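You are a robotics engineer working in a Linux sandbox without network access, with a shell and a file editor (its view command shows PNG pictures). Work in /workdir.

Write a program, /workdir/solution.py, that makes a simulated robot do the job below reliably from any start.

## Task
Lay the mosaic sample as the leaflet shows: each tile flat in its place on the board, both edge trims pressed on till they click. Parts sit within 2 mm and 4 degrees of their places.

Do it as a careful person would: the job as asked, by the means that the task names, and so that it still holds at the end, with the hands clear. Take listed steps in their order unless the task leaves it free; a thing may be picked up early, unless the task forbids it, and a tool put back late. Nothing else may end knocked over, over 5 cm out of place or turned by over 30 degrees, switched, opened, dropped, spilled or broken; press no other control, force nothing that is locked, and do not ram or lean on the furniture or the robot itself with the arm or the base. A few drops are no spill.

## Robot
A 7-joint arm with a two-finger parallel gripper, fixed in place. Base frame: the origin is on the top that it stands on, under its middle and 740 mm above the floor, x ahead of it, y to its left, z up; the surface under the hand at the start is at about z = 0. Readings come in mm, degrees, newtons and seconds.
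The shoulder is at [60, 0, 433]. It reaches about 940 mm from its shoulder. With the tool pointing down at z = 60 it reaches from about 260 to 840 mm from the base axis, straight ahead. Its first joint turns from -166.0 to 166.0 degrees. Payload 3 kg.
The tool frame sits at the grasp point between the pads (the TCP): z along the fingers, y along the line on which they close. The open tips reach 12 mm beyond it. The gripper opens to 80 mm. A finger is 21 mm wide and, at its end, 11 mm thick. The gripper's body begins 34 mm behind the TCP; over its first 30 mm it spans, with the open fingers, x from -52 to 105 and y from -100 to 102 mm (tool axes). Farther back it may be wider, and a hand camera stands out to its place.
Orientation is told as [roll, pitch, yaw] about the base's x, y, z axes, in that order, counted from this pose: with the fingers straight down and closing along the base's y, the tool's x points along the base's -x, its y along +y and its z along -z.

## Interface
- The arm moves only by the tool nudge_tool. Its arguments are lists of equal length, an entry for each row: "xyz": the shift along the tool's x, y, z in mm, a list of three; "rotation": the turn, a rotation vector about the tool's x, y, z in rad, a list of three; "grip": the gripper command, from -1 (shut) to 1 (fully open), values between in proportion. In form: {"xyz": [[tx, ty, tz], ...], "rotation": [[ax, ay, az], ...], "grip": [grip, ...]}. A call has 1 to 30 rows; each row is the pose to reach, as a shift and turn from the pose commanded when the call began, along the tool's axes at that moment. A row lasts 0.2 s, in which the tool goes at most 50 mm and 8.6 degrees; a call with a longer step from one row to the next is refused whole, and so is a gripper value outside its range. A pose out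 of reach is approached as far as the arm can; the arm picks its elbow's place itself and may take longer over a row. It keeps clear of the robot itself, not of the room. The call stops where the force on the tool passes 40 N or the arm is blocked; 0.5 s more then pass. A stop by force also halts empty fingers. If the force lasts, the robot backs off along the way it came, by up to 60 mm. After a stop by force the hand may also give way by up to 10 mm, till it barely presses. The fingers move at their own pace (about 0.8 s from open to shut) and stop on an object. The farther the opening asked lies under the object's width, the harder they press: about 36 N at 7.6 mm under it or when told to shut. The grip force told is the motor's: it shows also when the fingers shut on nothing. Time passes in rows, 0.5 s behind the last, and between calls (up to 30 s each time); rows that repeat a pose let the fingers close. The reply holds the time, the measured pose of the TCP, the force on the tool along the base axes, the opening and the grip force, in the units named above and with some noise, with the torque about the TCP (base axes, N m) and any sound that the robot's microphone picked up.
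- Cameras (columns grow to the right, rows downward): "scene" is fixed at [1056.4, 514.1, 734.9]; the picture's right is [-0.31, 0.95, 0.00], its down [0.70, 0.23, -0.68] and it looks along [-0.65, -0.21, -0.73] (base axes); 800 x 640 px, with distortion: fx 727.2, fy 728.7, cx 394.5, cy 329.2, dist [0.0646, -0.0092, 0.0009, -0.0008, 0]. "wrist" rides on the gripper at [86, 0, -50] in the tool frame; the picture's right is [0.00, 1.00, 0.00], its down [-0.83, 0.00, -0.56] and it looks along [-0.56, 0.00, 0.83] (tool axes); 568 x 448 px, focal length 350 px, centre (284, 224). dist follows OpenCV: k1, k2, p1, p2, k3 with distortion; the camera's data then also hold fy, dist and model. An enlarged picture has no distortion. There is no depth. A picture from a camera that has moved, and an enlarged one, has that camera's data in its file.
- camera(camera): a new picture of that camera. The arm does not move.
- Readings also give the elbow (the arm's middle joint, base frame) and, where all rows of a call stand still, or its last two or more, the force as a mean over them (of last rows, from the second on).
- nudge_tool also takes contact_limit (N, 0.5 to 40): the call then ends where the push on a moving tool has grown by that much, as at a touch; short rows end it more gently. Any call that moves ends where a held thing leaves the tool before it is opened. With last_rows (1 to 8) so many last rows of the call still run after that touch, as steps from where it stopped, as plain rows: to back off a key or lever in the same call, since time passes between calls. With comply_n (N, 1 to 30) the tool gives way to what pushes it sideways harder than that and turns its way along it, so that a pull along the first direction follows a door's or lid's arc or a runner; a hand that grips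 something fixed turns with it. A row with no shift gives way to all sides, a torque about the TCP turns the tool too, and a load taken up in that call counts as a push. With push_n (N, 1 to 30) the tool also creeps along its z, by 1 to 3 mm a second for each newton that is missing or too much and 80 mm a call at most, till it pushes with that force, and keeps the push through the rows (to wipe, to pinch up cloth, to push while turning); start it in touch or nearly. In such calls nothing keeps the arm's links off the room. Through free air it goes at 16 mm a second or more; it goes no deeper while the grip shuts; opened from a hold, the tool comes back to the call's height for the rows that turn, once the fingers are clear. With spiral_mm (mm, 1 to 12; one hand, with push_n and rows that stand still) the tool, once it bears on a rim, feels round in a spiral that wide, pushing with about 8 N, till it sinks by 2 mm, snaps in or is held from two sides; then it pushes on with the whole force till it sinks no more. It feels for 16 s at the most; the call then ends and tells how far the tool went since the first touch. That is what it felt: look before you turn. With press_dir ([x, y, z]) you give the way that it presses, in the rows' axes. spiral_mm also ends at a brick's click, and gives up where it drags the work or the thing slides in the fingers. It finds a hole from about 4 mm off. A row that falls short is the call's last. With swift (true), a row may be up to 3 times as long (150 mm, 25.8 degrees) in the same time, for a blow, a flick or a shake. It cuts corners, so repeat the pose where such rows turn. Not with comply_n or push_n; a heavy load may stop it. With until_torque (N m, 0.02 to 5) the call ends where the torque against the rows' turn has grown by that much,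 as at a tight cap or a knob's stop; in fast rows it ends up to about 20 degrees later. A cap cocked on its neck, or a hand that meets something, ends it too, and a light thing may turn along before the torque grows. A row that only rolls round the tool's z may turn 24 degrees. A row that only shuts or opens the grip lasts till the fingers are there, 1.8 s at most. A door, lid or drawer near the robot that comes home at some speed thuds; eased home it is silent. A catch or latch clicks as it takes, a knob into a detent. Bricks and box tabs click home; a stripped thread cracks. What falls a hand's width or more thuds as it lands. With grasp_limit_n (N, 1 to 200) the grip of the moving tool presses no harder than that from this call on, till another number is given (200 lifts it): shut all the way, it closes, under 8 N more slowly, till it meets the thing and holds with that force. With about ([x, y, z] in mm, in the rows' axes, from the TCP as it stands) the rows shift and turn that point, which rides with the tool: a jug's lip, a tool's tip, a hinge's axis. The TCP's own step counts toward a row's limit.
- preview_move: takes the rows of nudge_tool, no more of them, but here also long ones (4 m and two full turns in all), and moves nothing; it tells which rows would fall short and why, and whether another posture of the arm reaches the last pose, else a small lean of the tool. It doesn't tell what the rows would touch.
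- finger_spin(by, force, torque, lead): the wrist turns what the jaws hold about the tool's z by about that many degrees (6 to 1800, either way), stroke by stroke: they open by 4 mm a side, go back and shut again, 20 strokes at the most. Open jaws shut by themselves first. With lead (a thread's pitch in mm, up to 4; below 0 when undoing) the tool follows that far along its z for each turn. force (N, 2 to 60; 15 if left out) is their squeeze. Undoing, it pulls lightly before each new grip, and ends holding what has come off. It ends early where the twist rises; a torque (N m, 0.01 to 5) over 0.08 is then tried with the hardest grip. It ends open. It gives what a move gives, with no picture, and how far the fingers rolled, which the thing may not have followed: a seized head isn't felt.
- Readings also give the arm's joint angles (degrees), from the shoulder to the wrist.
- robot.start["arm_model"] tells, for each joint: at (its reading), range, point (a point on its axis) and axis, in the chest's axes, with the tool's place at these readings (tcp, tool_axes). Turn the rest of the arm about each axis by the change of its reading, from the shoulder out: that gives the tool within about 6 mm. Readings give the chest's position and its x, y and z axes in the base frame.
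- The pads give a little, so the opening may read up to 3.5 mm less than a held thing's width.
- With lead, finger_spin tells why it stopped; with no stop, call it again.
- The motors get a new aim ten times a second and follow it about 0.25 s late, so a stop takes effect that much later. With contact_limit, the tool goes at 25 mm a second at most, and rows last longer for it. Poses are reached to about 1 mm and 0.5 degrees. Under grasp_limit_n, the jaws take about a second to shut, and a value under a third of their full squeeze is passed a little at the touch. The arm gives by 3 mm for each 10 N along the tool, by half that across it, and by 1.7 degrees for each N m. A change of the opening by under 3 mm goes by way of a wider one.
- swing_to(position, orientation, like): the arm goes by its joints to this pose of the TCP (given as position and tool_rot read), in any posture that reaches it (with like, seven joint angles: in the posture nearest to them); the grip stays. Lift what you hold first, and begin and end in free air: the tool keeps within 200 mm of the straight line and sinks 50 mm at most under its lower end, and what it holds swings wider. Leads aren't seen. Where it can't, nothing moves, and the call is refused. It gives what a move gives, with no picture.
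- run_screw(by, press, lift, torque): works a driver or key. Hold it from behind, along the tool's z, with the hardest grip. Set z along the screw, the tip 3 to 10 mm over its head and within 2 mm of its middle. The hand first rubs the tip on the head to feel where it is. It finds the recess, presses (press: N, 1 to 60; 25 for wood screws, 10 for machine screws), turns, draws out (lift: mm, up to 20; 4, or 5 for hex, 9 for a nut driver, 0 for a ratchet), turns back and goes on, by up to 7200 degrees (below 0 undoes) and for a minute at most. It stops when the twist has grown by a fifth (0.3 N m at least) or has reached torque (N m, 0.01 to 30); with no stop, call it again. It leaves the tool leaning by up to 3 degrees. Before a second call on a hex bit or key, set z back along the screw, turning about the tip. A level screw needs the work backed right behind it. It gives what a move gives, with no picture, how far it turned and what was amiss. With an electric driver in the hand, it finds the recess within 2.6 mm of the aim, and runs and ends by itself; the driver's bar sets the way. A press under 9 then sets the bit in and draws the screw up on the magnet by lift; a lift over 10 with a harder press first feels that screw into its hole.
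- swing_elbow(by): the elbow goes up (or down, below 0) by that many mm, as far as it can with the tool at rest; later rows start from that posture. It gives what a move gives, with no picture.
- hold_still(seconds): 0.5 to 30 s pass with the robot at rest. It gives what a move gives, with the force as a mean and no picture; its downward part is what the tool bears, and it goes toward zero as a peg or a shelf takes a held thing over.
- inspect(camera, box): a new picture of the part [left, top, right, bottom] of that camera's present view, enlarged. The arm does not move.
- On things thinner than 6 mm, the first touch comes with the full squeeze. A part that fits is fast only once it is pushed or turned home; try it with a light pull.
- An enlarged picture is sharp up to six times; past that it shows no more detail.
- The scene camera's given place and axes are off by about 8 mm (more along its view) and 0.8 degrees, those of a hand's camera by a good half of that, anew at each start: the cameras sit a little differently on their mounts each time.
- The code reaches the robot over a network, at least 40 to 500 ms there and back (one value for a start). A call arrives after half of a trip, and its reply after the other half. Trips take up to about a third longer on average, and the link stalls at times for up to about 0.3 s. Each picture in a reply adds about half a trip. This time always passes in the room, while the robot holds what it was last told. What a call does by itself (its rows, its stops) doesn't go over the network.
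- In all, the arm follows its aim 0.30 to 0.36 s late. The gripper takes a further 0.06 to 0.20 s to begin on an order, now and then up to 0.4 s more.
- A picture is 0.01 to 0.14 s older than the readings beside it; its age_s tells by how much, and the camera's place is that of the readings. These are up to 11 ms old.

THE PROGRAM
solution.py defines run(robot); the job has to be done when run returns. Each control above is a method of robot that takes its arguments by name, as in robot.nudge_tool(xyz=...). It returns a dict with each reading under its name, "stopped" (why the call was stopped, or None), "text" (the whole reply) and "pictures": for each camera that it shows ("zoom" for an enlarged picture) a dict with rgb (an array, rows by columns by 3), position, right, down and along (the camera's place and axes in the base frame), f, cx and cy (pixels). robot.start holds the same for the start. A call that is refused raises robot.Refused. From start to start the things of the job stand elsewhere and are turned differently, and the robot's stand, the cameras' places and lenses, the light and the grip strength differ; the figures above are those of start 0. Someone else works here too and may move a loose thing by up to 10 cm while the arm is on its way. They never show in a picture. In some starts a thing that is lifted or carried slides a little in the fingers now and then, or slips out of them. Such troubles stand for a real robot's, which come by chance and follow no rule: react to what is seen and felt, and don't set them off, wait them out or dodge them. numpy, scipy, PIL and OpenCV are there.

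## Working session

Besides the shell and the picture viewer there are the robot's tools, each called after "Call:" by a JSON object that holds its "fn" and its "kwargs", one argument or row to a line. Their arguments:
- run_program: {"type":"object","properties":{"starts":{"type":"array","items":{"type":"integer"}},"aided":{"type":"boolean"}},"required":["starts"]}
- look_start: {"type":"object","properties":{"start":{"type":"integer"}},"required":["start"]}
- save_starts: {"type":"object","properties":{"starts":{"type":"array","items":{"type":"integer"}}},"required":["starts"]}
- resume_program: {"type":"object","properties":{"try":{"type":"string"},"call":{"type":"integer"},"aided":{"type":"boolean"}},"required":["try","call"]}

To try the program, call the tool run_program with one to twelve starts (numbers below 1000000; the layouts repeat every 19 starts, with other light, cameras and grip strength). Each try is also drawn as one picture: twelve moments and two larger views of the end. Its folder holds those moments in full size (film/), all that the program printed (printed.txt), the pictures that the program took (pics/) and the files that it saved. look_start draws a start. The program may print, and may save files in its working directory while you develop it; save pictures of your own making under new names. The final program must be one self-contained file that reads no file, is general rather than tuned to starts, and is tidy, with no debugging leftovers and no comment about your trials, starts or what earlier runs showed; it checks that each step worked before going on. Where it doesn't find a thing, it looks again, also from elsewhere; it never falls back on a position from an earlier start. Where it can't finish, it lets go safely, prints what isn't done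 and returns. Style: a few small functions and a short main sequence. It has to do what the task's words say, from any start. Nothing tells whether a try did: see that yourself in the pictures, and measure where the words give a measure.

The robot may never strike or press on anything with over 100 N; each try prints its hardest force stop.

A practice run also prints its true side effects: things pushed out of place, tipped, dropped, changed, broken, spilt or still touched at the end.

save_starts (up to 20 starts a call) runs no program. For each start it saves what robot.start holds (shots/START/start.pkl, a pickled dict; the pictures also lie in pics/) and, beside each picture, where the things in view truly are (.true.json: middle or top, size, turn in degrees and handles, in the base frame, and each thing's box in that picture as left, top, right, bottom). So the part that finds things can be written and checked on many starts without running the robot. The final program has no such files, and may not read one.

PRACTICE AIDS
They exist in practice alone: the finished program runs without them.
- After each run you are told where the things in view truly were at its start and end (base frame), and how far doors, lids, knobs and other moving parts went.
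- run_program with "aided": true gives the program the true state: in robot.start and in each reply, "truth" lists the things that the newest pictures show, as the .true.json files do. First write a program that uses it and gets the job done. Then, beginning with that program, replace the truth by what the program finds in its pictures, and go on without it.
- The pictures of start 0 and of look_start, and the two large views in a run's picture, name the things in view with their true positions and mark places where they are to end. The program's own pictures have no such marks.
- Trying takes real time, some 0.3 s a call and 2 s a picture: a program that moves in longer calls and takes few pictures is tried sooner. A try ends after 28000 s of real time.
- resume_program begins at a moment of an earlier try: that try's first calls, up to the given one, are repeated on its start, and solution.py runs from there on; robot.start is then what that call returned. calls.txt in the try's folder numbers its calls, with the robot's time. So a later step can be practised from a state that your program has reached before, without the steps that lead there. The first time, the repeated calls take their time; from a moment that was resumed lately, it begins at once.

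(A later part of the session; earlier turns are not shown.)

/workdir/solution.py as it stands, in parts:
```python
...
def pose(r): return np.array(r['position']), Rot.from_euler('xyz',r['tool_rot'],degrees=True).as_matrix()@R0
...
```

View /workdir/start0/pics/000_scene.png

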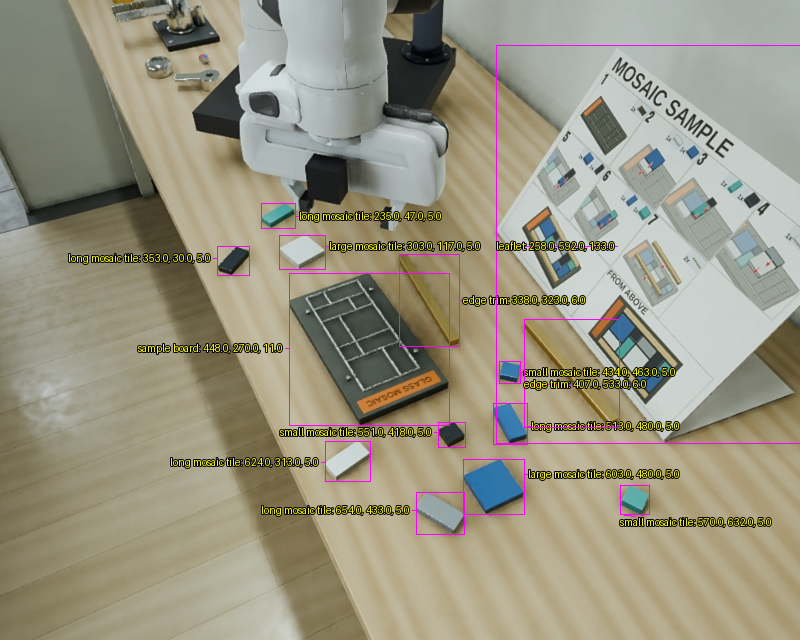

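```bash
cd /workdir; cat shots/0/pics/000_scene.true.json | head -c 2500; echo; cat > dev/lay.py <<'E'
import json,cv2,numpy as np,pickle
def truth(s): return json.load(open(f'/workdir/shots/{s}/pics/000_scene.true.json'))['things']
if __name__=='__main__':
  ims=[]
  for s in range(19):
    T=truth(s); im=np.full((400,300,3),235,'u1'); k=.25
    f=lambda p:(int((p[0]+200)*k),int((800-p[1])*k))
    cv2.rectangle(im,f((-190,-130)),f((150,215)),(90,90,90),-1)
    cv2.circle(im,f((60,0)),int(765*k),(200,200,200),1)
    for t in T:
        c=np.array(t['centre'][:2]); sz=t['size']; a=np.radians(t.get('yaw',t.get('turn',0))); R=np.array([[np.cos(a),-np.sin(a)],[np.sin(a),np.cos(a)]])
        P=np.array([f(c+R@(np.array(q)*sz[:2]/2)) for q in [(1,1),(1,-1),(-1,-1),(-1,1)]])
        cv2.polylines(im,[P],True,(0,0,200) if 'trim' in t['name'] else (200,0,0) if 'tile' in t['name'] else (0,120,0),1)
    r=pickle.load(open(f'/workdir/shots/{s}/start.pkl','rb'))
    cv2.circle(im,f(r['position']),3,(0,0,0),-1); cv2.circle(im,f(r['pictures']['scene']['position']),4,(255,0,255),-1)
    cv2.putText(im,str(s),(5,20),0,.6,(0,0,0),1); cv2.rectangle(im,(0,0),(299,399),(0,0,0)); ims.append(im)
    b=[t for t in T if 'board' in t['name']][0]; P=np.array([t['centre'] for t in T if 'tile' in t['name'] or 'trim' in t['name']])
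    print(s,b['centre'],b['yaw'] if 'yaw' in b else b, r['position'],r['tool_rot'],np.round(r['pictures']['scene']['position']), 'maxd',np.linalg.norm(P-b['centre'],axis=1).max().round())
  ims.append(ims[0]*0)
  cv2.imwrite('/workdir/v/a.png',np.vstack([np.hstack(ims[i:i+7]+[ims[-1]]*(7-len(ims[i:i+7]))) for i in (0,7,14)]))
E
python3 dev/lay.py
```

```text
{"time_s": 0.0, "things": [{"name": "sample board", "centre": [448.0, 270.0, 11.0], "size": [228.0, 124.0, 22.0], "yaw": -134.0, "tilt": 0, "foot_top_z": [0.0, 22.0], "box": [289, 273, 449, 425]}, {"name": "large mosaic tile", "centre": [603.0, 480.0, 5.0], "size": [49.0, 49.0, 10.0], "yaw": 135.0, "tilt": 0, "foot_top_z": [0.0, 10.0], "box": [463, 459, 524, 514]}, {"name": "long mosaic tile", "centre": [624.0, 313.0, 5.0], "size": [49.0, 23.0, 10.0], "yaw": 148.0, "tilt": 0, "foot_top_z": [0.0, 10.0], "box": [325, 441, 370, 481]}, {"name": "small mosaic tile", "centre": [551.0, 418.0, 5.0], "size": [23.0, 23.0, 10.0], "yaw": -131.0, "tilt": 0, "foot_top_z": [0.0, 10.0], "box": [438, 422, 465, 447]}, {"name": "long mosaic tile", "centre": [235.0, 47.0, 5.0], "size": [49.0, 23.0, 10.0], "yaw": 155.0, "tilt": 0, "foot_top_z": [0.0, 10.0], "box": [261, 203, 295, 228]}, {"name": "long mosaic tile", "centre": [654.0, 433.0, 5.0], "size": [49.0, 23.0, 10.0], "yaw": 74.0, "tilt": 0, "foot_top_z": [0.0, 10.0], "box": [416, 492, 464, 534]}, {"name": "large mosaic tile", "centre": [303.0, 117.0, 5.0], "size": [49.0, 49.0, 10.0], "yaw": -121.0, "tilt": 0, "foot_top_z": [0.0, 10.0], "box": [279, 235, 325, 269]}, {"name": "long mosaic tile", "centre": [353.0, 30.0, 5.0], "size": [49.0, 23.0, 10.0], "yaw": 173.0, "tilt": 0, "foot_top_z": [0.0, 10.0], "box": [217, 246, 249, 275]}, {"name": "small mosaic tile", "centre": [434.0, 463.0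, 5.0], "size": [23.0, 23.0, 10.0], "yaw": 3.0, "tilt": 0, "foot_top_z": [0.0, 10.0], "box": [499, 361, 520, 383]}, {"name": "small mosaic tile", "centre": [570.0, 632.0, 5.0], "size": [23.0, 23.0, 10.0], "yaw": 76.0, "tilt": 0, "foot_top_z": [0.0, 10.0], "box": [620, 485, 649, 514]}, {"name": "long mosaic tile", "centre": [513.0, 480.0, 5.0], "size": [49.0, 23.0, 10.0], "yaw": 37.0, "tilt": 0, "foot_top_z": [0.0, 10.0], "box": [493, 403, 527, 444]}, {"name": "edge trim", "centre": [407.0, 533.0, 6.0], "size": [184.0, 14.0, 11.0], "yaw": 45.0, "tilt": 0, "foot_top_z": [0.0, 11.0], "box": [524, 319, 619, 427]}, {"name": "edge trim", "centre": [338.0, 323.0, 6.0], "size": [184.0, 14.0, 11.0], "yaw": 40.0, "tilt": 0, "foot_top_z": [0.0, 11.0], "box": [399, 254, 459, 346]}, {"name": "leaflet", "centre": [258.0, 592.0, 133.0], "size": [420.0, 193.0, 265.0], "yaw": 41.0, "tilt": 0, "foot_top_z": [0.0, 265.0], "box": [496, 45, 814, 443]}]}
0 [448.0, 270.0, 11.0] -134.0 [488.9, 272.6, 260.5] [0.0, 0.0, 0.0] [1056.  514.  735.] maxd 382.0
1 [403.0, -250.0, 11.0] -3.0 [542.1, -36.8, 258.3] [0.1, 0.0, 0.0] [1152. -363.  673.] maxd 367.0
2 [563.0, -194.0, 11.0] 3.0 [429.8, 230.3, 292.1] [0.0, 0.0, 0.0] [  40. -697.  590.] maxd 295.0
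3 [476.0, 285.0, 11.0] 45.0 [484.1, -31.3, 280.7] [-0.1, -0.2, 0.0] [1087.  341.  764.] maxd 320.0
4 [518.0, -291.0, 11.0] -101.0 [467.8, 128.2, 328.4] [0.0, 0.0, 0.0] [ -39. -664.  755.] maxd 417.0
5 [338.0, -235.0, 11.0] 0.0 [484.9, 18.2, 346.4] [0.0, 0.0, 0.0] [1270. -805.  805.] maxd 396.0
6 [512.0, 231.0, 11.0] 180.0 [470.5, 303.2, 277.7] [0.0, 0.0, 0.0] [-51. 376. 776.] maxd 349.0
7 [461.0, 286.0, 11.0] 40.0 [365.0, 336.5, 324.2] [0.0, 0.0, 0.0] [1480.  621.  743.] maxd 301.0
8 [440.0, 179.0, 11.0] 45.0 [484.5, 24.1, 297.6] [0.0, 0.0, 0.0] [1422.  338.  936.] maxd 402.0
9 [466.0, 287.0, 11.0] 43.0 [81.6, 470.8, 297.0] [0.0, 0.0, 0.0] [990. 471. 887.] maxd 330.0
10 [405.0, 427.0, 11.0] 45.0 [19.0, 506.3, 334.2] [0.2, 0.1, 0.1] [893. 649. 790.] maxd 283.0
11 [530.0, -226.0, 11.0] 9.0 [198.1, -399.8, 241.1] [0.0, 0.0, 0.0] [1135. -604.  735.] maxd 354.0
12 [453.0, -279.0, 11.0] -10.0 [184.1, -397.8, 253.9] [0.0, 0.0, 0.0] [1166. -542.  655.] maxd 386.0
13 [367.0, 313.0, 11.0] -1.0 [392.2, 285.8, 241.0] [0.0, 0.0, 0.1] [-116.  833.  660.] maxd 385.0
14 [85.0, -414.0, 11.0] -42.0 [-42.5, -439.9, 321.7] [0.0, 0.0, 0.0] [  134. -1148.   683.] maxd 436.0
15 [449.0, 294.0, 11.0] -177.0 [453.9, -23.4, 316.7] [0.0, 0.0, 0.0] [1005.  586.  809.] maxd 403.0
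16 [379.0, -21.0, 11.0] 179.0 [496.3, 259.1, 346.4] [0.0, 0.0, 0.0] [1142. -200.  616.] maxd 369.0
17 [470.0, -247.0, 11.0] 4.0 [480.9, -201.4, 252.5] [0.0, 0.0, 0.0] [1161. -508.  631.] maxd 395.0
18 [438.0, -35.0, 11.0] 0.0 [508.6, 234.2, 277.5] [0.0, 0.0, 0.0] [1027. -257.  800.] maxd 423.0
```

View /workdir/v/a.png

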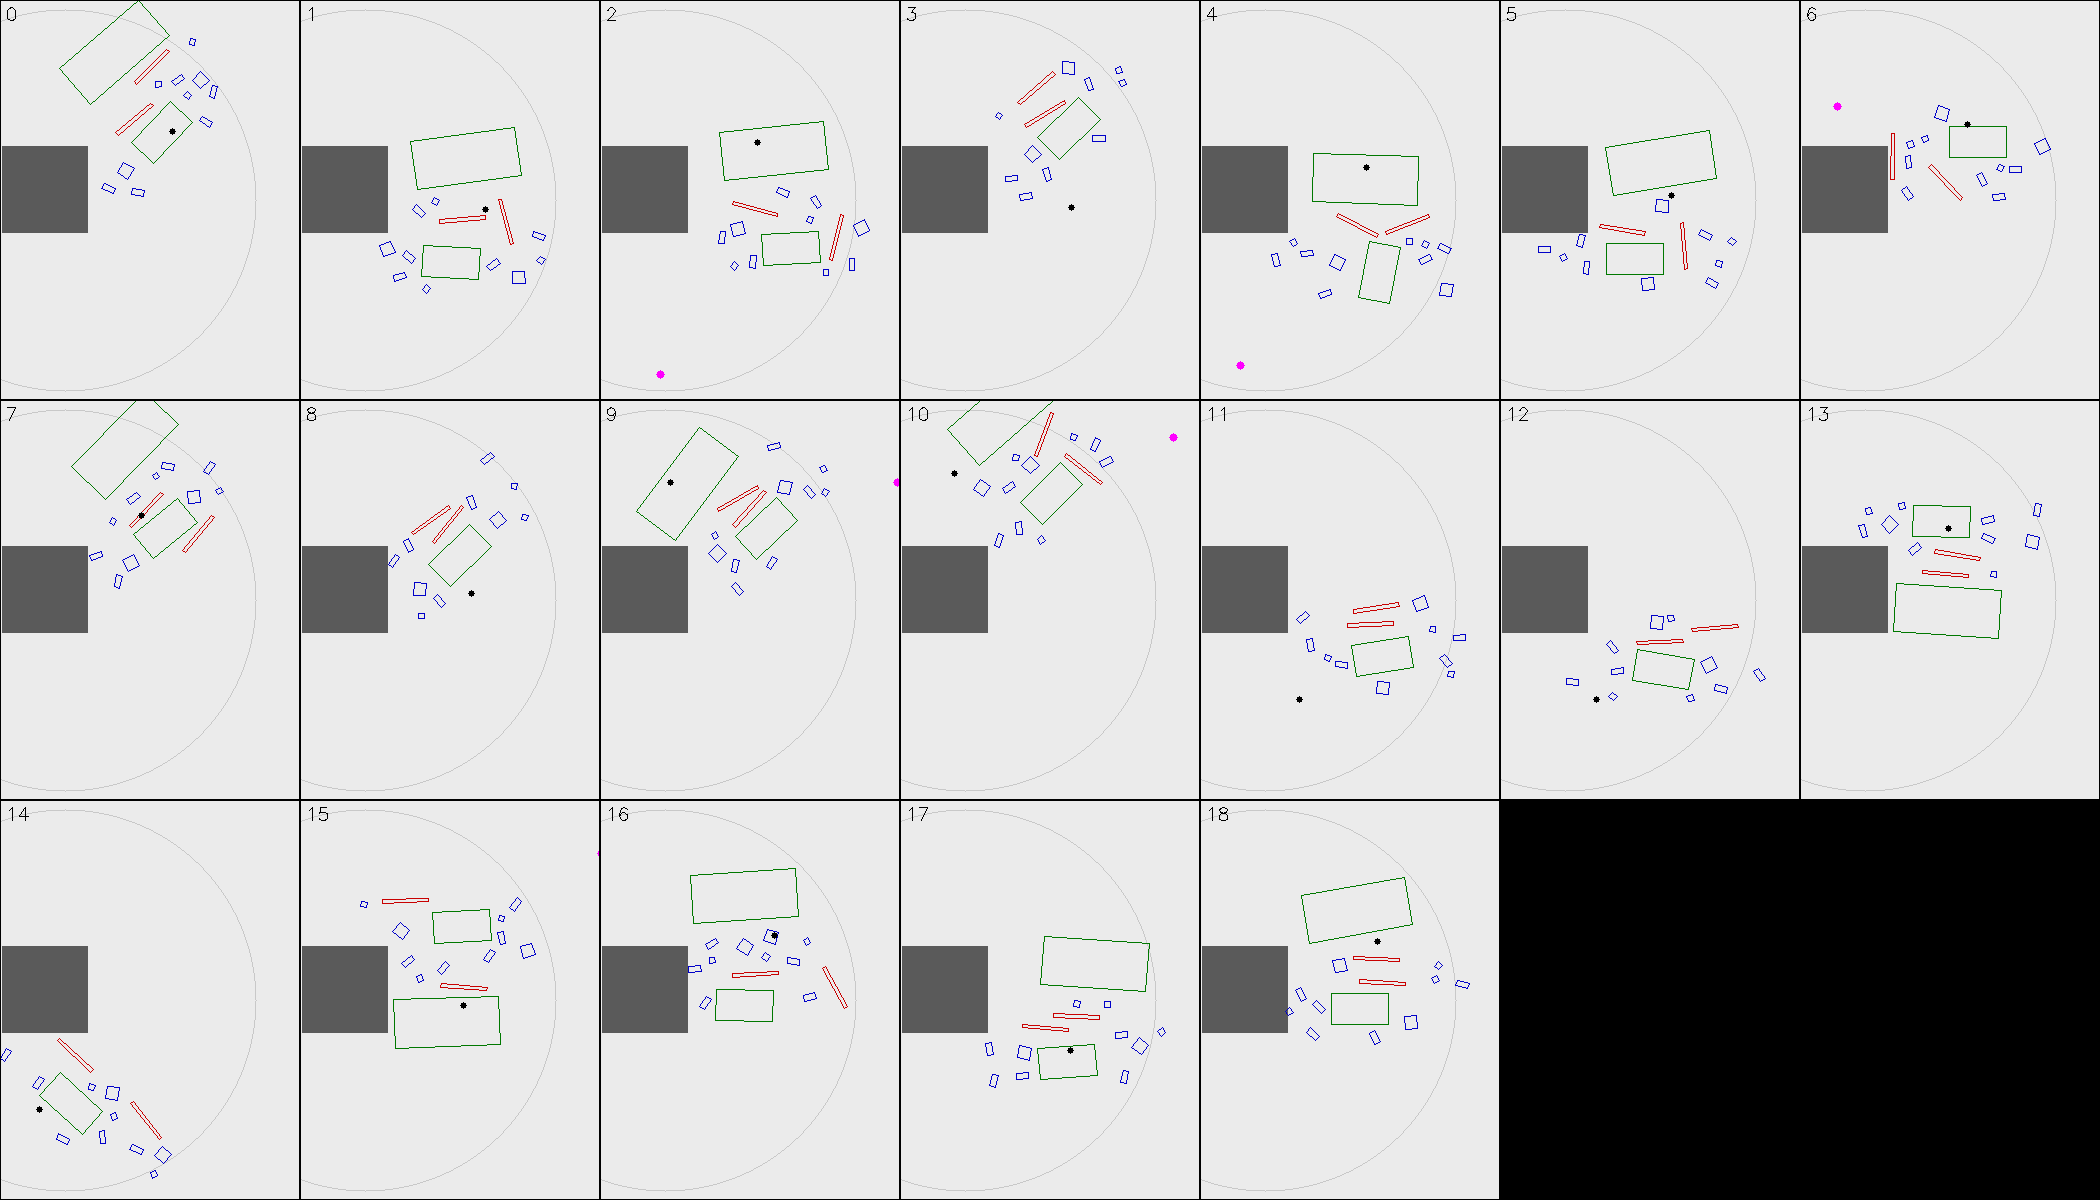

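```bash
cd /workdir; python3 - <<'E'
import pickle,cv2,numpy as np
ims=[]
for s in range(19):
    r=pickle.load(open(f'shots/{s}/start.pkl','rb'))
    im=cv2.resize(r['pictures']['scene']['rgb'][:,:,::-1],(400,320),interpolation=cv2.INTER_AREA); cv2.putText(im,str(s),(5,25),0,.8,(0,0,255),2); ims.append(im)
ims.append(ims[0]*0)
cv2.imwrite('v/b.png',np.vstack([np.hstack(ims[i:i+5]) for i in range(0,20,5)]))
print({k:v for k,v in r['pictures']['scene'].items() if k!='rgb'}); print({k:v for k,v in r['pictures']['wrist'].items() if k!='rgb'}); print(r['arm_model']); print(r.keys())
E
```

```text
{'position': array([1026.6, -256.9,  800.5]), 'right': array([0.4271, 0.9042, 0.    ]), 'down': array([ 0.7128, -0.3367, -0.6152]), 'along': array([-0.5563,  0.2628, -0.7883]), 'f': 722.6, 'cx': 394.5, 'cy': 329.2, 'fy': 724.1, 'dist': array([ 0.0646, -0.0092,  0.0009, -0.0008,  0.    ]), 'model': 'radial', 'age_s': 0.1}
{'position': array([422.4, 234.3, 327.8]), 'right': array([ 0.001,  1.   , -0.001]), 'down': array([ 8.266e-01, -2.000e-04,  5.628e-01]), 'along': array([ 0.5628, -0.0013, -0.8266]), 'f': 350.1, 'cx': 284.0, 'cy': 224.0, 'age_s': 0.074}
{'at': [27.33, 6.48, 0.24, 135.78, -0.05, 37.74, 27.62], 'range': [[-164.0, 164.0], [-99.0, 99.0], [-164.0, 164.0], [6.0, 174.0], [-164.0, 164.0], [-33.0, 179.0], [-209.0, 119.0]], 'point': [[60.0, 0.0, 0.0], [60.0, 0.0, 0.0], [91.7, 16.4, 314.0], [164.4, 54.3, 304.7], [430.5, 193.4, 51.5], [430.5, 193.4, 51.5], [508.5, 234.2, -55.5]], 'axis': [[0.0, 0.0, 1.0], [-0.4592, 0.8883, 0.0], [0.1003, 0.0518, 0.9936], [-0.4629, 0.8864, 0.0005], [0.5424, 0.2837, -0.7908], [-0.4635, 0.8861, 0.0], [0.0001, 0.0, -1.0]], 'slides': [False, False, False, False, False, False, False], 'tcp': [508.5, 234.2, -155.5], 'tool_axes': [[-1.0, 0.0002, -0.0001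], [0.0002, 1.0, 0.0], [0.0001, 0.0, -1.0]]}
dict_keys(['stopped', 'text', 't', 'position', 'tool_rot', 'contact_force', 'moment', 'gripper_width', 'grip_force', 'joint angles', 'elbow', 'chest position', 'chest axes', 'pictures', 'arm_model'])
```

View /workdir/v/b.png

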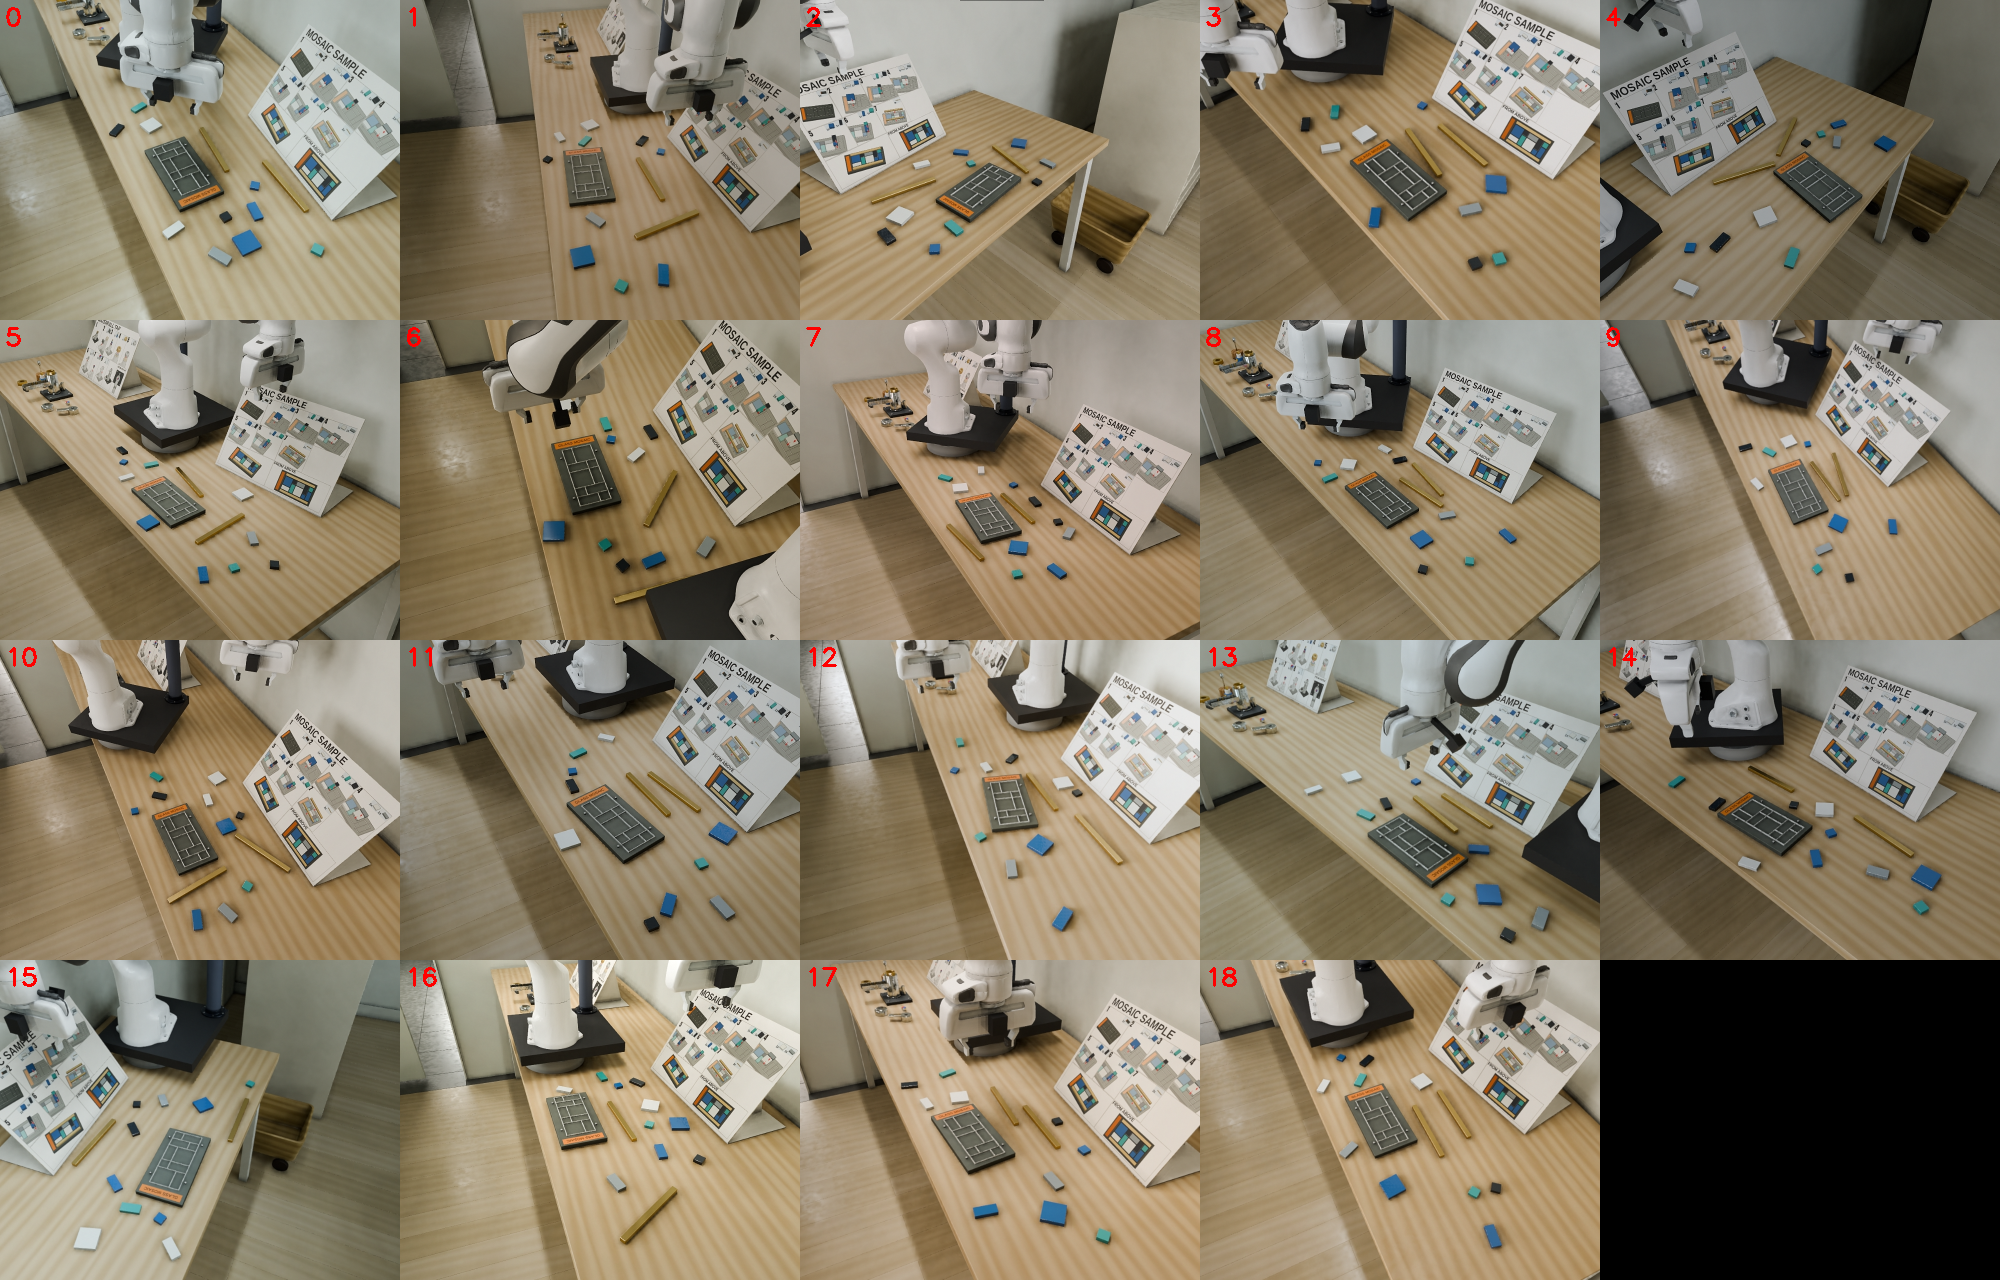

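```bash
cd /workdir; ls runs/008_start3 runs/008_start3/* | head -40; python3 - <<'E'
import pickle,cv2,numpy as np
L=pickle.load(open('runs/008_start3/log.pkl','rb'))
print([l[0] for l in L])
I=[cv2.resize(l[2]['rgb'][:,:,::-1],(454,358)) for l in L[:16]]
while len(I)%4: I.append(I[0]*0)
cv2.imwrite('v/a.png',np.vstack([np.hstack(I[i:i+4]) for i in range(0,len(I),4)]))
ims=[]
for s in (0,9,10,15,18,11):
    p=pickle.load(open(f'shots/{s}/start.pkl','rb'))['pictures']['scene']
    X,Y=np.meshgrid(np.arange(-100,200,1.),np.arange(260,-40,-1.)); P=np.c_[X.ravel(),Y.ravel(),np.full(X.size,100.)]-p['position']
    x,y=P@p['right']/(P@p['along']),P@p['down']/(P@p['along']); r2=x*x+y*y; k=1+p['dist'][0]*r2+p['dist'][1]*r2*r2
    im=cv2.remap(p['rgb'][:,:,::-1].copy(),(x*k*p['f']+p['cx']).reshape(X.shape).astype('f4'),(y*k*p['f']+p['cy']).reshape(X.shape).astype('f4'),cv2.INTER_LINEAR)
    im=(255*(im/255.)**.55).astype('u1')
    for v in range(0,300,50): cv2.line(im,(v,0),(v,299),(0,0,255)); cv2.line(im,(0,v+10),(299,v+10),(0,0,255))
    ims.append(im)
cv2.imwrite('v/b.png',np.vstack([np.hstack(ims[:3]),np.hstack(ims[3:])]))
E
```

```text
runs/008_start3/calls.txt
runs/008_start3/film.png
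runs/008_start3/log.pkl
runs/008_start3/printed.txt
runs/008_start3/solution.py

runs/008_start3:
calls.txt
film
film.png
log.pkl
pics
printed.txt
solution.py

runs/008_start3/film:
00_0s.png
01_19s.png
02_38s.png
03_56s.png
04_74s.png
05_92s.png
06_104s.png
07_124s.png
08_151s.png
09_179s.png
10_213s.png
11_249s.png

runs/008_start3/pics:
000_scene.json
000_scene.png
000_wrist.json
000_wrist.png
023_zoom.json
023_zoom.png
026_zoom.json
026_zoom.png
040_zoom.json
040_zoom.png
['held', 'over', 'down', 'released', 'held', 'over', 'down', 'released', 'held', 'over', 'down', 'released', 'held', 'over', 'down', 'released', 'held', 'over', 'down', 'released', 'end']
```

View /workdir/v/a.png

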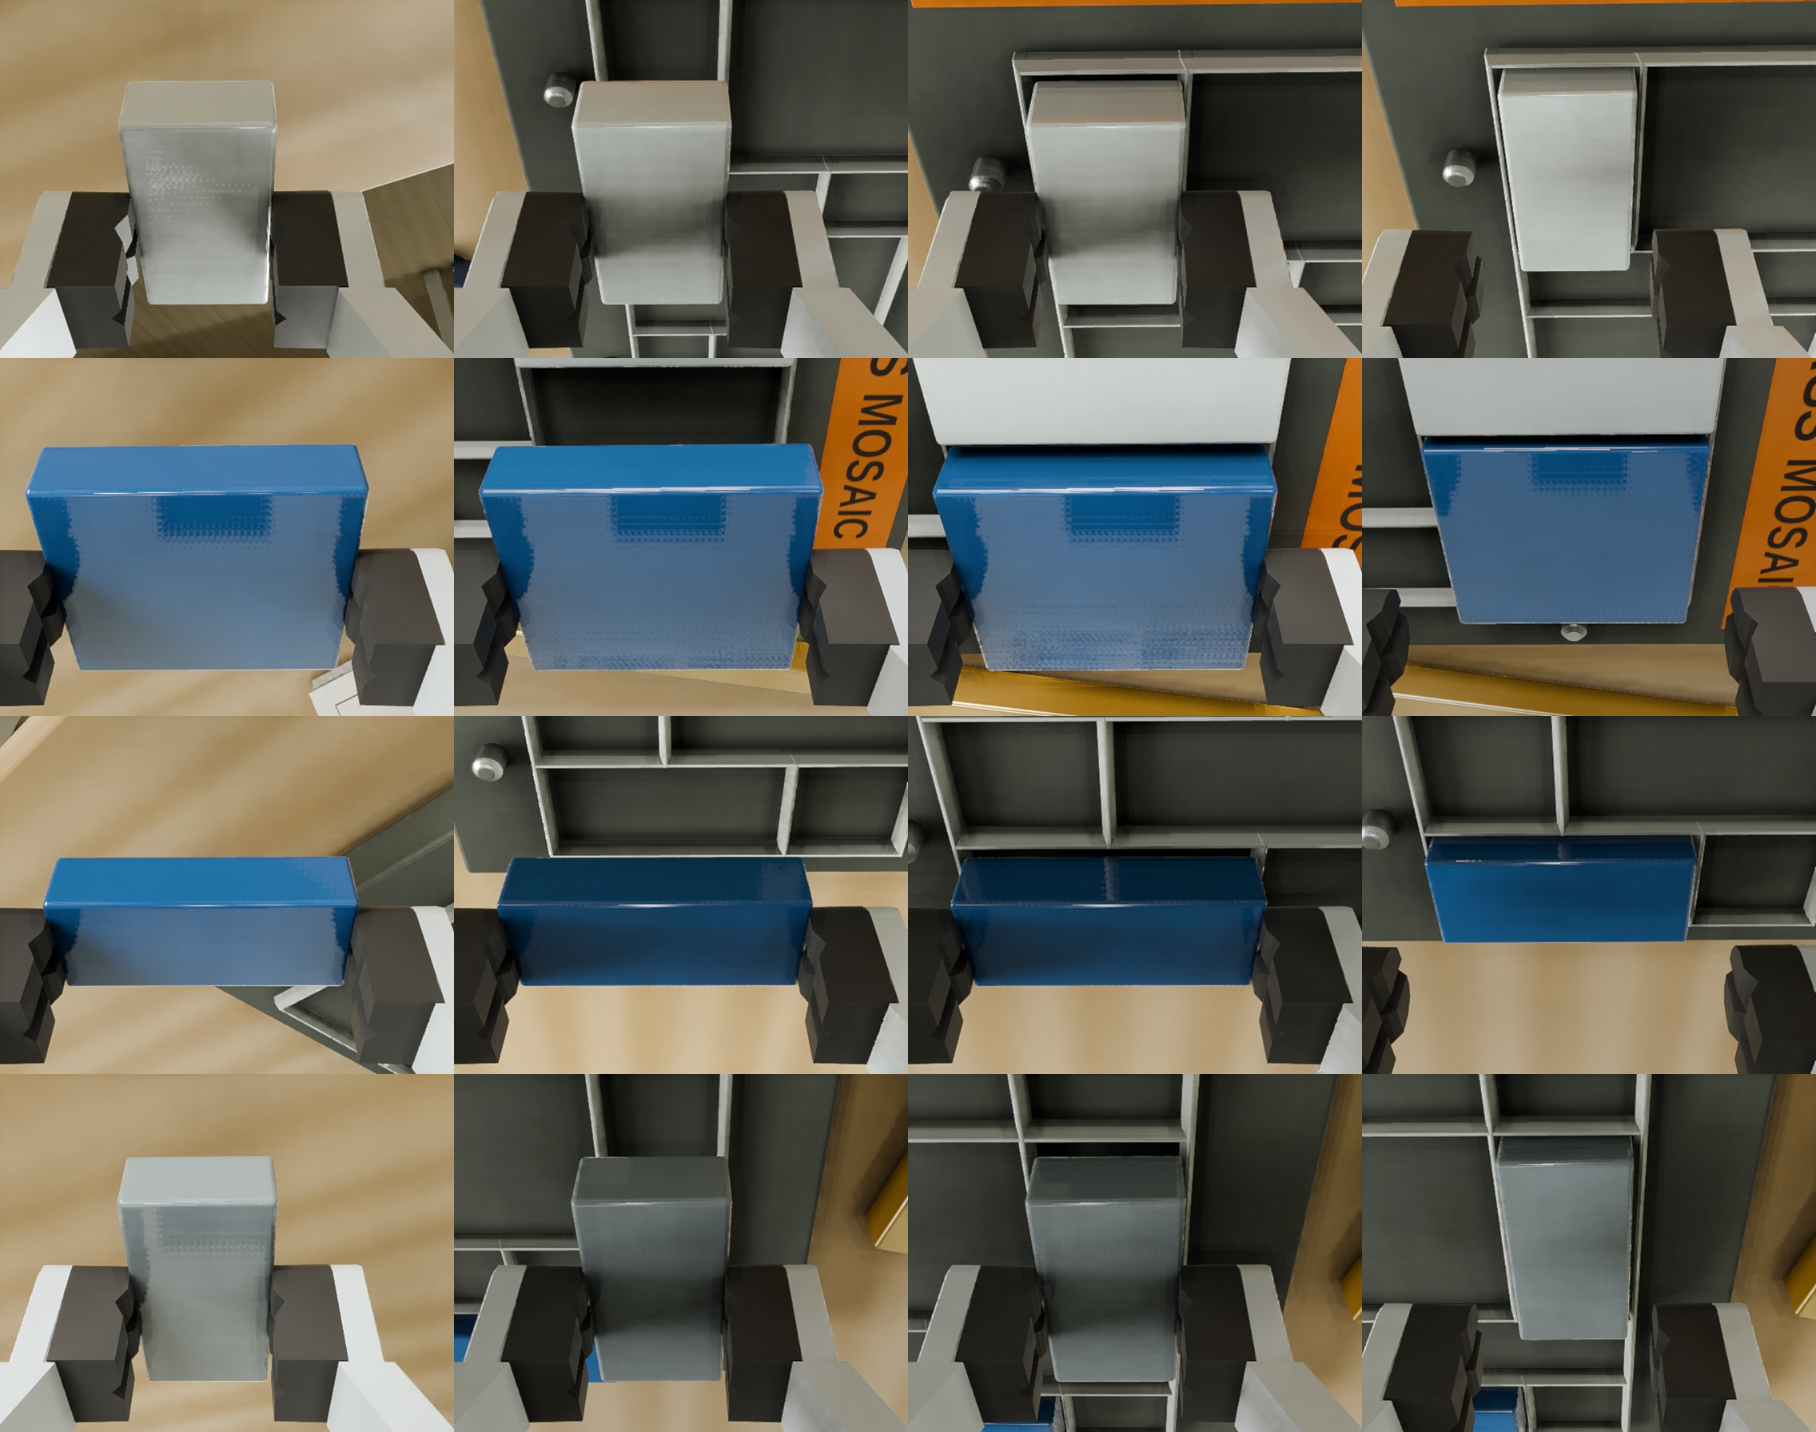

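View /workdir/v/b.png

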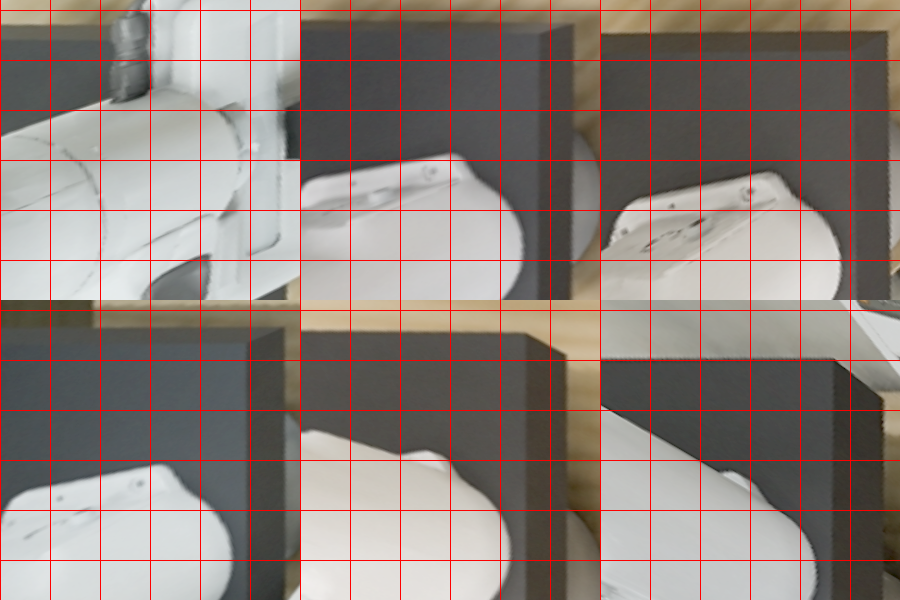

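```bash
cd /workdir; sed -n '/^def run/,$p' runs/008_start3/solution.py | head -70; mkdir -p dev/src; cat > dev/src/10_kit.py <<'E'
"""Lay the mosaic sample: ten tiles into their pockets, then both edge trims onto their studs.

Lengths are in mm and angles in degrees. A frame is a 4 x 4 matrix. The hand's frame sits at the
grasp point with z up, y along the closing line and x pointing away from the hand camera.
"""
import itertools
from dataclasses import dataclass, field

import cv2
import numpy as np
from scipy.ndimage import gaussian_filter1d, map_coordinates
from scipy.optimize import least_squares, linear_sum_assignment, minimize
from scipy.spatial import Delaunay
from scipy.spatial.transform import Rotation

# ---------------------------------------------------------------- the kit

LARGE, LONG, SMALL, TRIM = (49, 49, 10), (49, 23, 10), (23, 23, 10), (184, 14, 11)

# The leaflet's steps in their order: colour, size and (x, y, yaw) from the middle of the grid.
STEPS = [
    ("white", LONG, (-65, -26, 0)), ("blue", LARGE, (-65, 13, 0)),
    ("teal", LONG, (-26, -13, 90)), ("black", SMALL, (-26, 26, 0)),
    ("white", LARGE, (13, -13, 0)), ("grey", LONG, (13, 26, 0)),
    ("blue", SMALL, (52, -26, 0)), ("black", LONG, (52, 13, 90)),
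    ("blue", LONG, (78, -13, 90)), ("teal", SMALL, (78, 26, 0)),
    ("gold", TRIM, (0, -47.5, 0)), ("gold", TRIM, (0, 47.5, 0)),
]

# Log brightness, red and blue tint of each colour, against the wood of the table.
COLOURS = {"blue": (-0.33, -0.9, 0.58), "teal": (0.02, -0.9, 0.2), "white": (0.25, -0.13, 0.2),
           "grey": (-0.03, -0.18, 0.23), "black": (-1.0, -0.25, 0.27), "gold": (-0.14, 0.03, -0.32)}

BOARD_TOP = 16.0
BOARD = ((-126, -62, 0), (102, 62, BOARD_TOP))
LABEL = ((-121, -54), (-101, 54))
RIBS = [((-91, -39), (91, -39)), ((-91, 39), (91, 39)), ((-91, -13), (-39, -13)),
        ((-39, 13), (39, 13)), ((39, -13), (65, -13)), ((65, 13), (91, 13))]
RIBS += [((x, -39), (x, 39)) for x in (-91, -39, -13, 39, 65, 91)]
STUD_X = 65

# The leaflet's frame sits in the middle of its lower edge, with y pointing behind it.
SHEET_WIDTH, SHEET_LENGTH, SHEET_LEAN, LEAFLET_DEPTH = 420, 297, 28, 193
E
cat > dev/src/20_geo.py <<'E'


# ---------------------------------------------------------------- geometry

def frame(x=0.0, y=0.0, z=0.0, yaw=0.0, lean=0.0, roll=0.0):
    out = np.eye(4)
    out[:3, :3] = Rotation.from_euler("ZYX", [yaw, lean, roll], degrees=True).as_matrix()
    out[:3, 3] = x, y, z
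    return out


def unframe(pose):
    """The x, y, z, yaw, lean and roll of a frame."""
    return np.r_[pose[:3, 3], Rotation.from_matrix(pose[:3, :3]).as_euler("ZYX", degrees=True)]


def apply(pose, points):
    return np.asarray(points, float) @ pose[:3, :3].T + pose[:3, 3]


def inverse(pose):
    return np.linalg.inv(pose)


def wrap(angle, period=360):
    return (angle + period / 2) % period - period / 2


def lattice(low, high, step=1e9):
    """Points that fill a box, at most a step apart; by default only its corners."""
    axes = [np.linspace(a, b, int(np.ceil((b - a) / step)) + 1) for a, b in zip(low, high)]
    return np.stack(np.meshgrid(*axes, indexing="ij"), -1).reshape(-1, len(axes))


def bounds(size, margin=0.0):
    """The box of a part in its own frame, which sits in the middle of its top face."""
    x, y, z = size
    return np.array([-x / 2, -y / 2, -z]) - margin, np.array([x / 2, y / 2, 0]) + margin


def box_distance(points, low, high):
    outside = np.maximum(np.subtract(low, points), np.subtract(points, high))
    return np.linalg.norm(outside.clip(0), axis=-1) + outside.max(-1).clip(max=0)


def on_sheet(points):
    """Points given along and up the leaflet's face, in the leaflet's frame."""
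    along, up = np.asarray(points, float).T
    lean = np.radians(SHEET_LEAN)
    return np.c_[along, up * np.sin(lean), 2 + up * np.cos(lean)]


def ramp(value, zero, one):
    return np.clip((value - zero) / (one - zero), 0, 1)
E
cat > dev/src/30_view.py <<'E'


# ---------------------------------------------------------------- pictures

def camera_frame(picture):
    out = np.eye(4)
    axes = np.array([picture["right"], picture["down"], picture["along"]], float).T
    out[:3, :3] = Rotation.from_matrix(axes).as_matrix()
    out[:3, 3] = picture["position"]
    return out


class View:
    """An undistorted picture, its camera's frame and a mask of the pixels worth looking at."""

    def __init__(self, picture, camera):
        self.rgb = np.ascontiguousarray(picture["rgb"], np.float32)
        self.focal, self.centre = picture["f"], np.array([picture["cx"], picture["cy"]]) - 0.5
        self.camera = camera
        self.clear = np.zeros(self.rgb.shape[:2], np.float32)
        self.clear[3:-3, 3:-3] = 1

    def project(self, points, camera=None):
        local = apply(inverse(self.camera if camera is None else camera), points)
        return local[..., :2] / local[..., 2:].clip(1) * self.focal + self.centre

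    def point_at(self, pixel, height):
        ray = self.camera[:3, :3] @ np.r_[(pixel - self.centre) / self.focal, 1]
        return self.camera[:3, 3] + ray * (height - self.camera[2, 3]) / min(ray[2], -1e-3)

    def hide(self, points, mask=None):
        """Strike the outline of a convex body from the mask."""
        points = points[apply(inverse(self.camera), points)[:, 2] > 8]
        if len(points) > 2:
            outline = cv2.convexHull(self.project(points).round().astype(np.int32))
            cv2.fillConvexPoly(self.clear if mask is None else mask, outline, 0)


def sample(image, pixels):
    """The image's values at an array of pixels; zero outside it."""
    flat = np.asarray(pixels, np.float32).reshape(-1, 2)
    rows = np.resize(flat, (len(flat) // 1024 + 1, 1024, 2))
    values = cv2.remap(image, rows, None, cv2.INTER_LINEAR).reshape(-1, *image.shape[2:])
    return values[:len(flat)].reshape(*np.shape(pixels)[:-1], *image.shape[2:])


def tints(rgb):
    """Log brightness, and how much redder and bluer than green the pixels are."""
    red, green, blue = np.moveaxis(np.log(rgb + 8), -1, 0)
    return np.stack([green, red - green, blue - green], -1)
E
cat > dev/lib.py <<'E'
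import glob,pickle,json,os
_src=''.join(open(f).read() for f in sorted(glob.glob('/workdir/dev/src/*.py')))
exec(compile(_src,'/workdir/dev/all.py','exec')); open('/workdir/dev/all.py','w').write(_src)
np.set_printoptions(precision=2,suppress=True,linewidth=170)
def start_view(s,cam):
    p=dict(pickle.load(open(f'/workdir/shots/{s}/start.pkl','rb'))['pictures'][cam])
    if 'dist' in p:
        K=np.array([[p['f'],0,p['cx']],[0,p['fy'],p['cy']],[0,0,1]]); K2=K.copy(); K2[1,1]=p['f']
        p['rgb']=cv2.undistort(p['rgb'],K,np.array(p['dist']),None,K2)
    return View(p,camera_frame(p))
def truth(s):
    T=json.load(open(f'/workdir/shots/{s}/pics/000_scene.true.json'))['things']
    return T+[t for t in json.load(open(f'/workdir/shots/{s}/pics/000_wrist.true.json'))['things'] if t['name']=='leaflet' and not any(q['name']=='leaflet' for q in T)]
def true_board(T):
    t=[t for t in T if t['name']=='sample board'][0]; return frame(*t['centre'][:2],0,t['yaw'])@frame(12)
def true_leaflet(T):
    t=[t for t in T if t['name']=='leaflet']
    return frame(*t[0]['centre'][:2],0,t[0]['yaw'])@frame(0,-96) if t else None
def bgr(v): return v.rgb[:,:,::-1].astype('u1').copy()
def grid(I,n,size=None):
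    I=[cv2.resize(i,size,interpolation=cv2.INTER_AREA) for i in I] if size else list(I)
    while len(I)%n: I.append(I[0]*0)
    return np.vstack([np.hstack(I[i:i+n]) for i in range(0,len(I),n)])
E
cat > dev/t1.py <<'E'
from lib import *
I=[]
for s in (5,7,9,2):
    v=start_view(s,'scene'); L=true_leaflet(truth(s))
    U,S=np.meshgrid(np.arange(-240,240,.5),np.arange(320,-20,-.5))
    im=sample(v.rgb,v.project(apply(L,on_sheet(np.c_[U.ravel(),S.ravel()])))).reshape(*U.shape,3)[:,:,::-1].astype('u1').copy()
    for u in range(-200,201,50): cv2.line(im,((u+240)*2,0),((u+240)*2,679),(0,0,255))
    for u in range(0,301,50): cv2.line(im,(0,(320-u)*2),(959,(320-u)*2),(0,0,255))
    I.append(im)
cv2.imwrite('../v/a.png',grid(I,2))
E
cd dev; python3 t1.py
```

```text
def run(robot):
    a=A(robot); show=a.show; a.show=lambda tag='':None
    G=np.array([484.16,293.95,0]); Y=44.95
    def B(x,y,z): return G+Rot.from_euler('z',Y,degrees=True).apply([x,y,z])
    def grip(w): return w/40-1
    def settle(p,R,tol=(.35,.35,.4)):
        a.go(p,R,step=3)
        for i in range(40):
            m,Rm=pose(a.r); e=m-p
            if (abs(e)<tol).all(): break
            a.p=a.p+.15*(m-a.p); d=a.R.T@(p-a.p)
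            a.r=robot.nudge_tool(xyz=[(d+[0,0,-.5]).tolist(),d.tolist()],rotation=[[0,0,0]]*2,grip=[a.g]*2); a.p=np.array(p)
        show(f'settled {i}')
    def touch(dz,lim):
        r=a.go(a.p-[0,0,dz],step=1,contact_limit=lim); a.p[2]=r['position'][2]; show('touch'); return r
    def carry(src,yaw,w,dst,yaw2,h,depth,rel):
        src=np.array(src,float)
        a.go(np.r_[a.p[:2],70]); a.go(np.r_[src,70],ori(yaw),grip=grip(w+12)); a.go(np.r_[src,30],step=10)
        settle(np.r_[src,h-depth+12],ori(yaw),(.6,.6,.3))
        a.go(a.p,grip=-1,hold=3,grasp_limit_n=15); show('shut')
        a.go(a.p+[0,0,45],step=10); show('lifted'); a.shot('held',(142,224,426,448))
        a.go(dst+[0,0,60],ori(yaw2)); a.shot('over',(142,224,426,448)); a.go(dst+[0,0,46],step=4)
        if rel:
            settle(dst+[0,0,rel],ori(yaw2)); a.shot('down',(142,224,426,448))
        else:
            settle(dst+[0,0,42.5],ori(yaw2)); touch(3.8,4); a.shot('down',(142,224,426,448))
        a.go(a.p,grip=grip(w+6),hold=2); show('open'); a.go(a.p+[0,0,12],step=5); a.shot('released',(142,200,426,424))
        a.go(a.p,grip=-1,hold=2); touch(18,5); a.go(a.p+[0,0,12],step=5)
    a.go([470,200,280],ori(45))
    carry([389,102],-72,23,B(-65,-26,0),Y,10,4,38.8)
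    carry([474,528],88,49,B(-65,13,0),Y+90,10,4,38.8)
    carry([596,246],90,49,B(78,-13,0),Y,10,4,38.8)
    carry([555,463],109,23,B(13,26,0),Y,10,3,39.5)
    carry([381,345],31,14,B(0,47.5,0),Y,11,4,0)
    for x in (-65,65):
        a.go(B(x,47.5,50),ori(Y)); a.go(B(x,47.5,45),step=3); r=touch(14,25); print(r['text']); a.go(a.p+[0,0,12],step=5)
    a.go(B(0,10,110),ori(Y+90),grip=1); a.shot('end')
    a.save()
```

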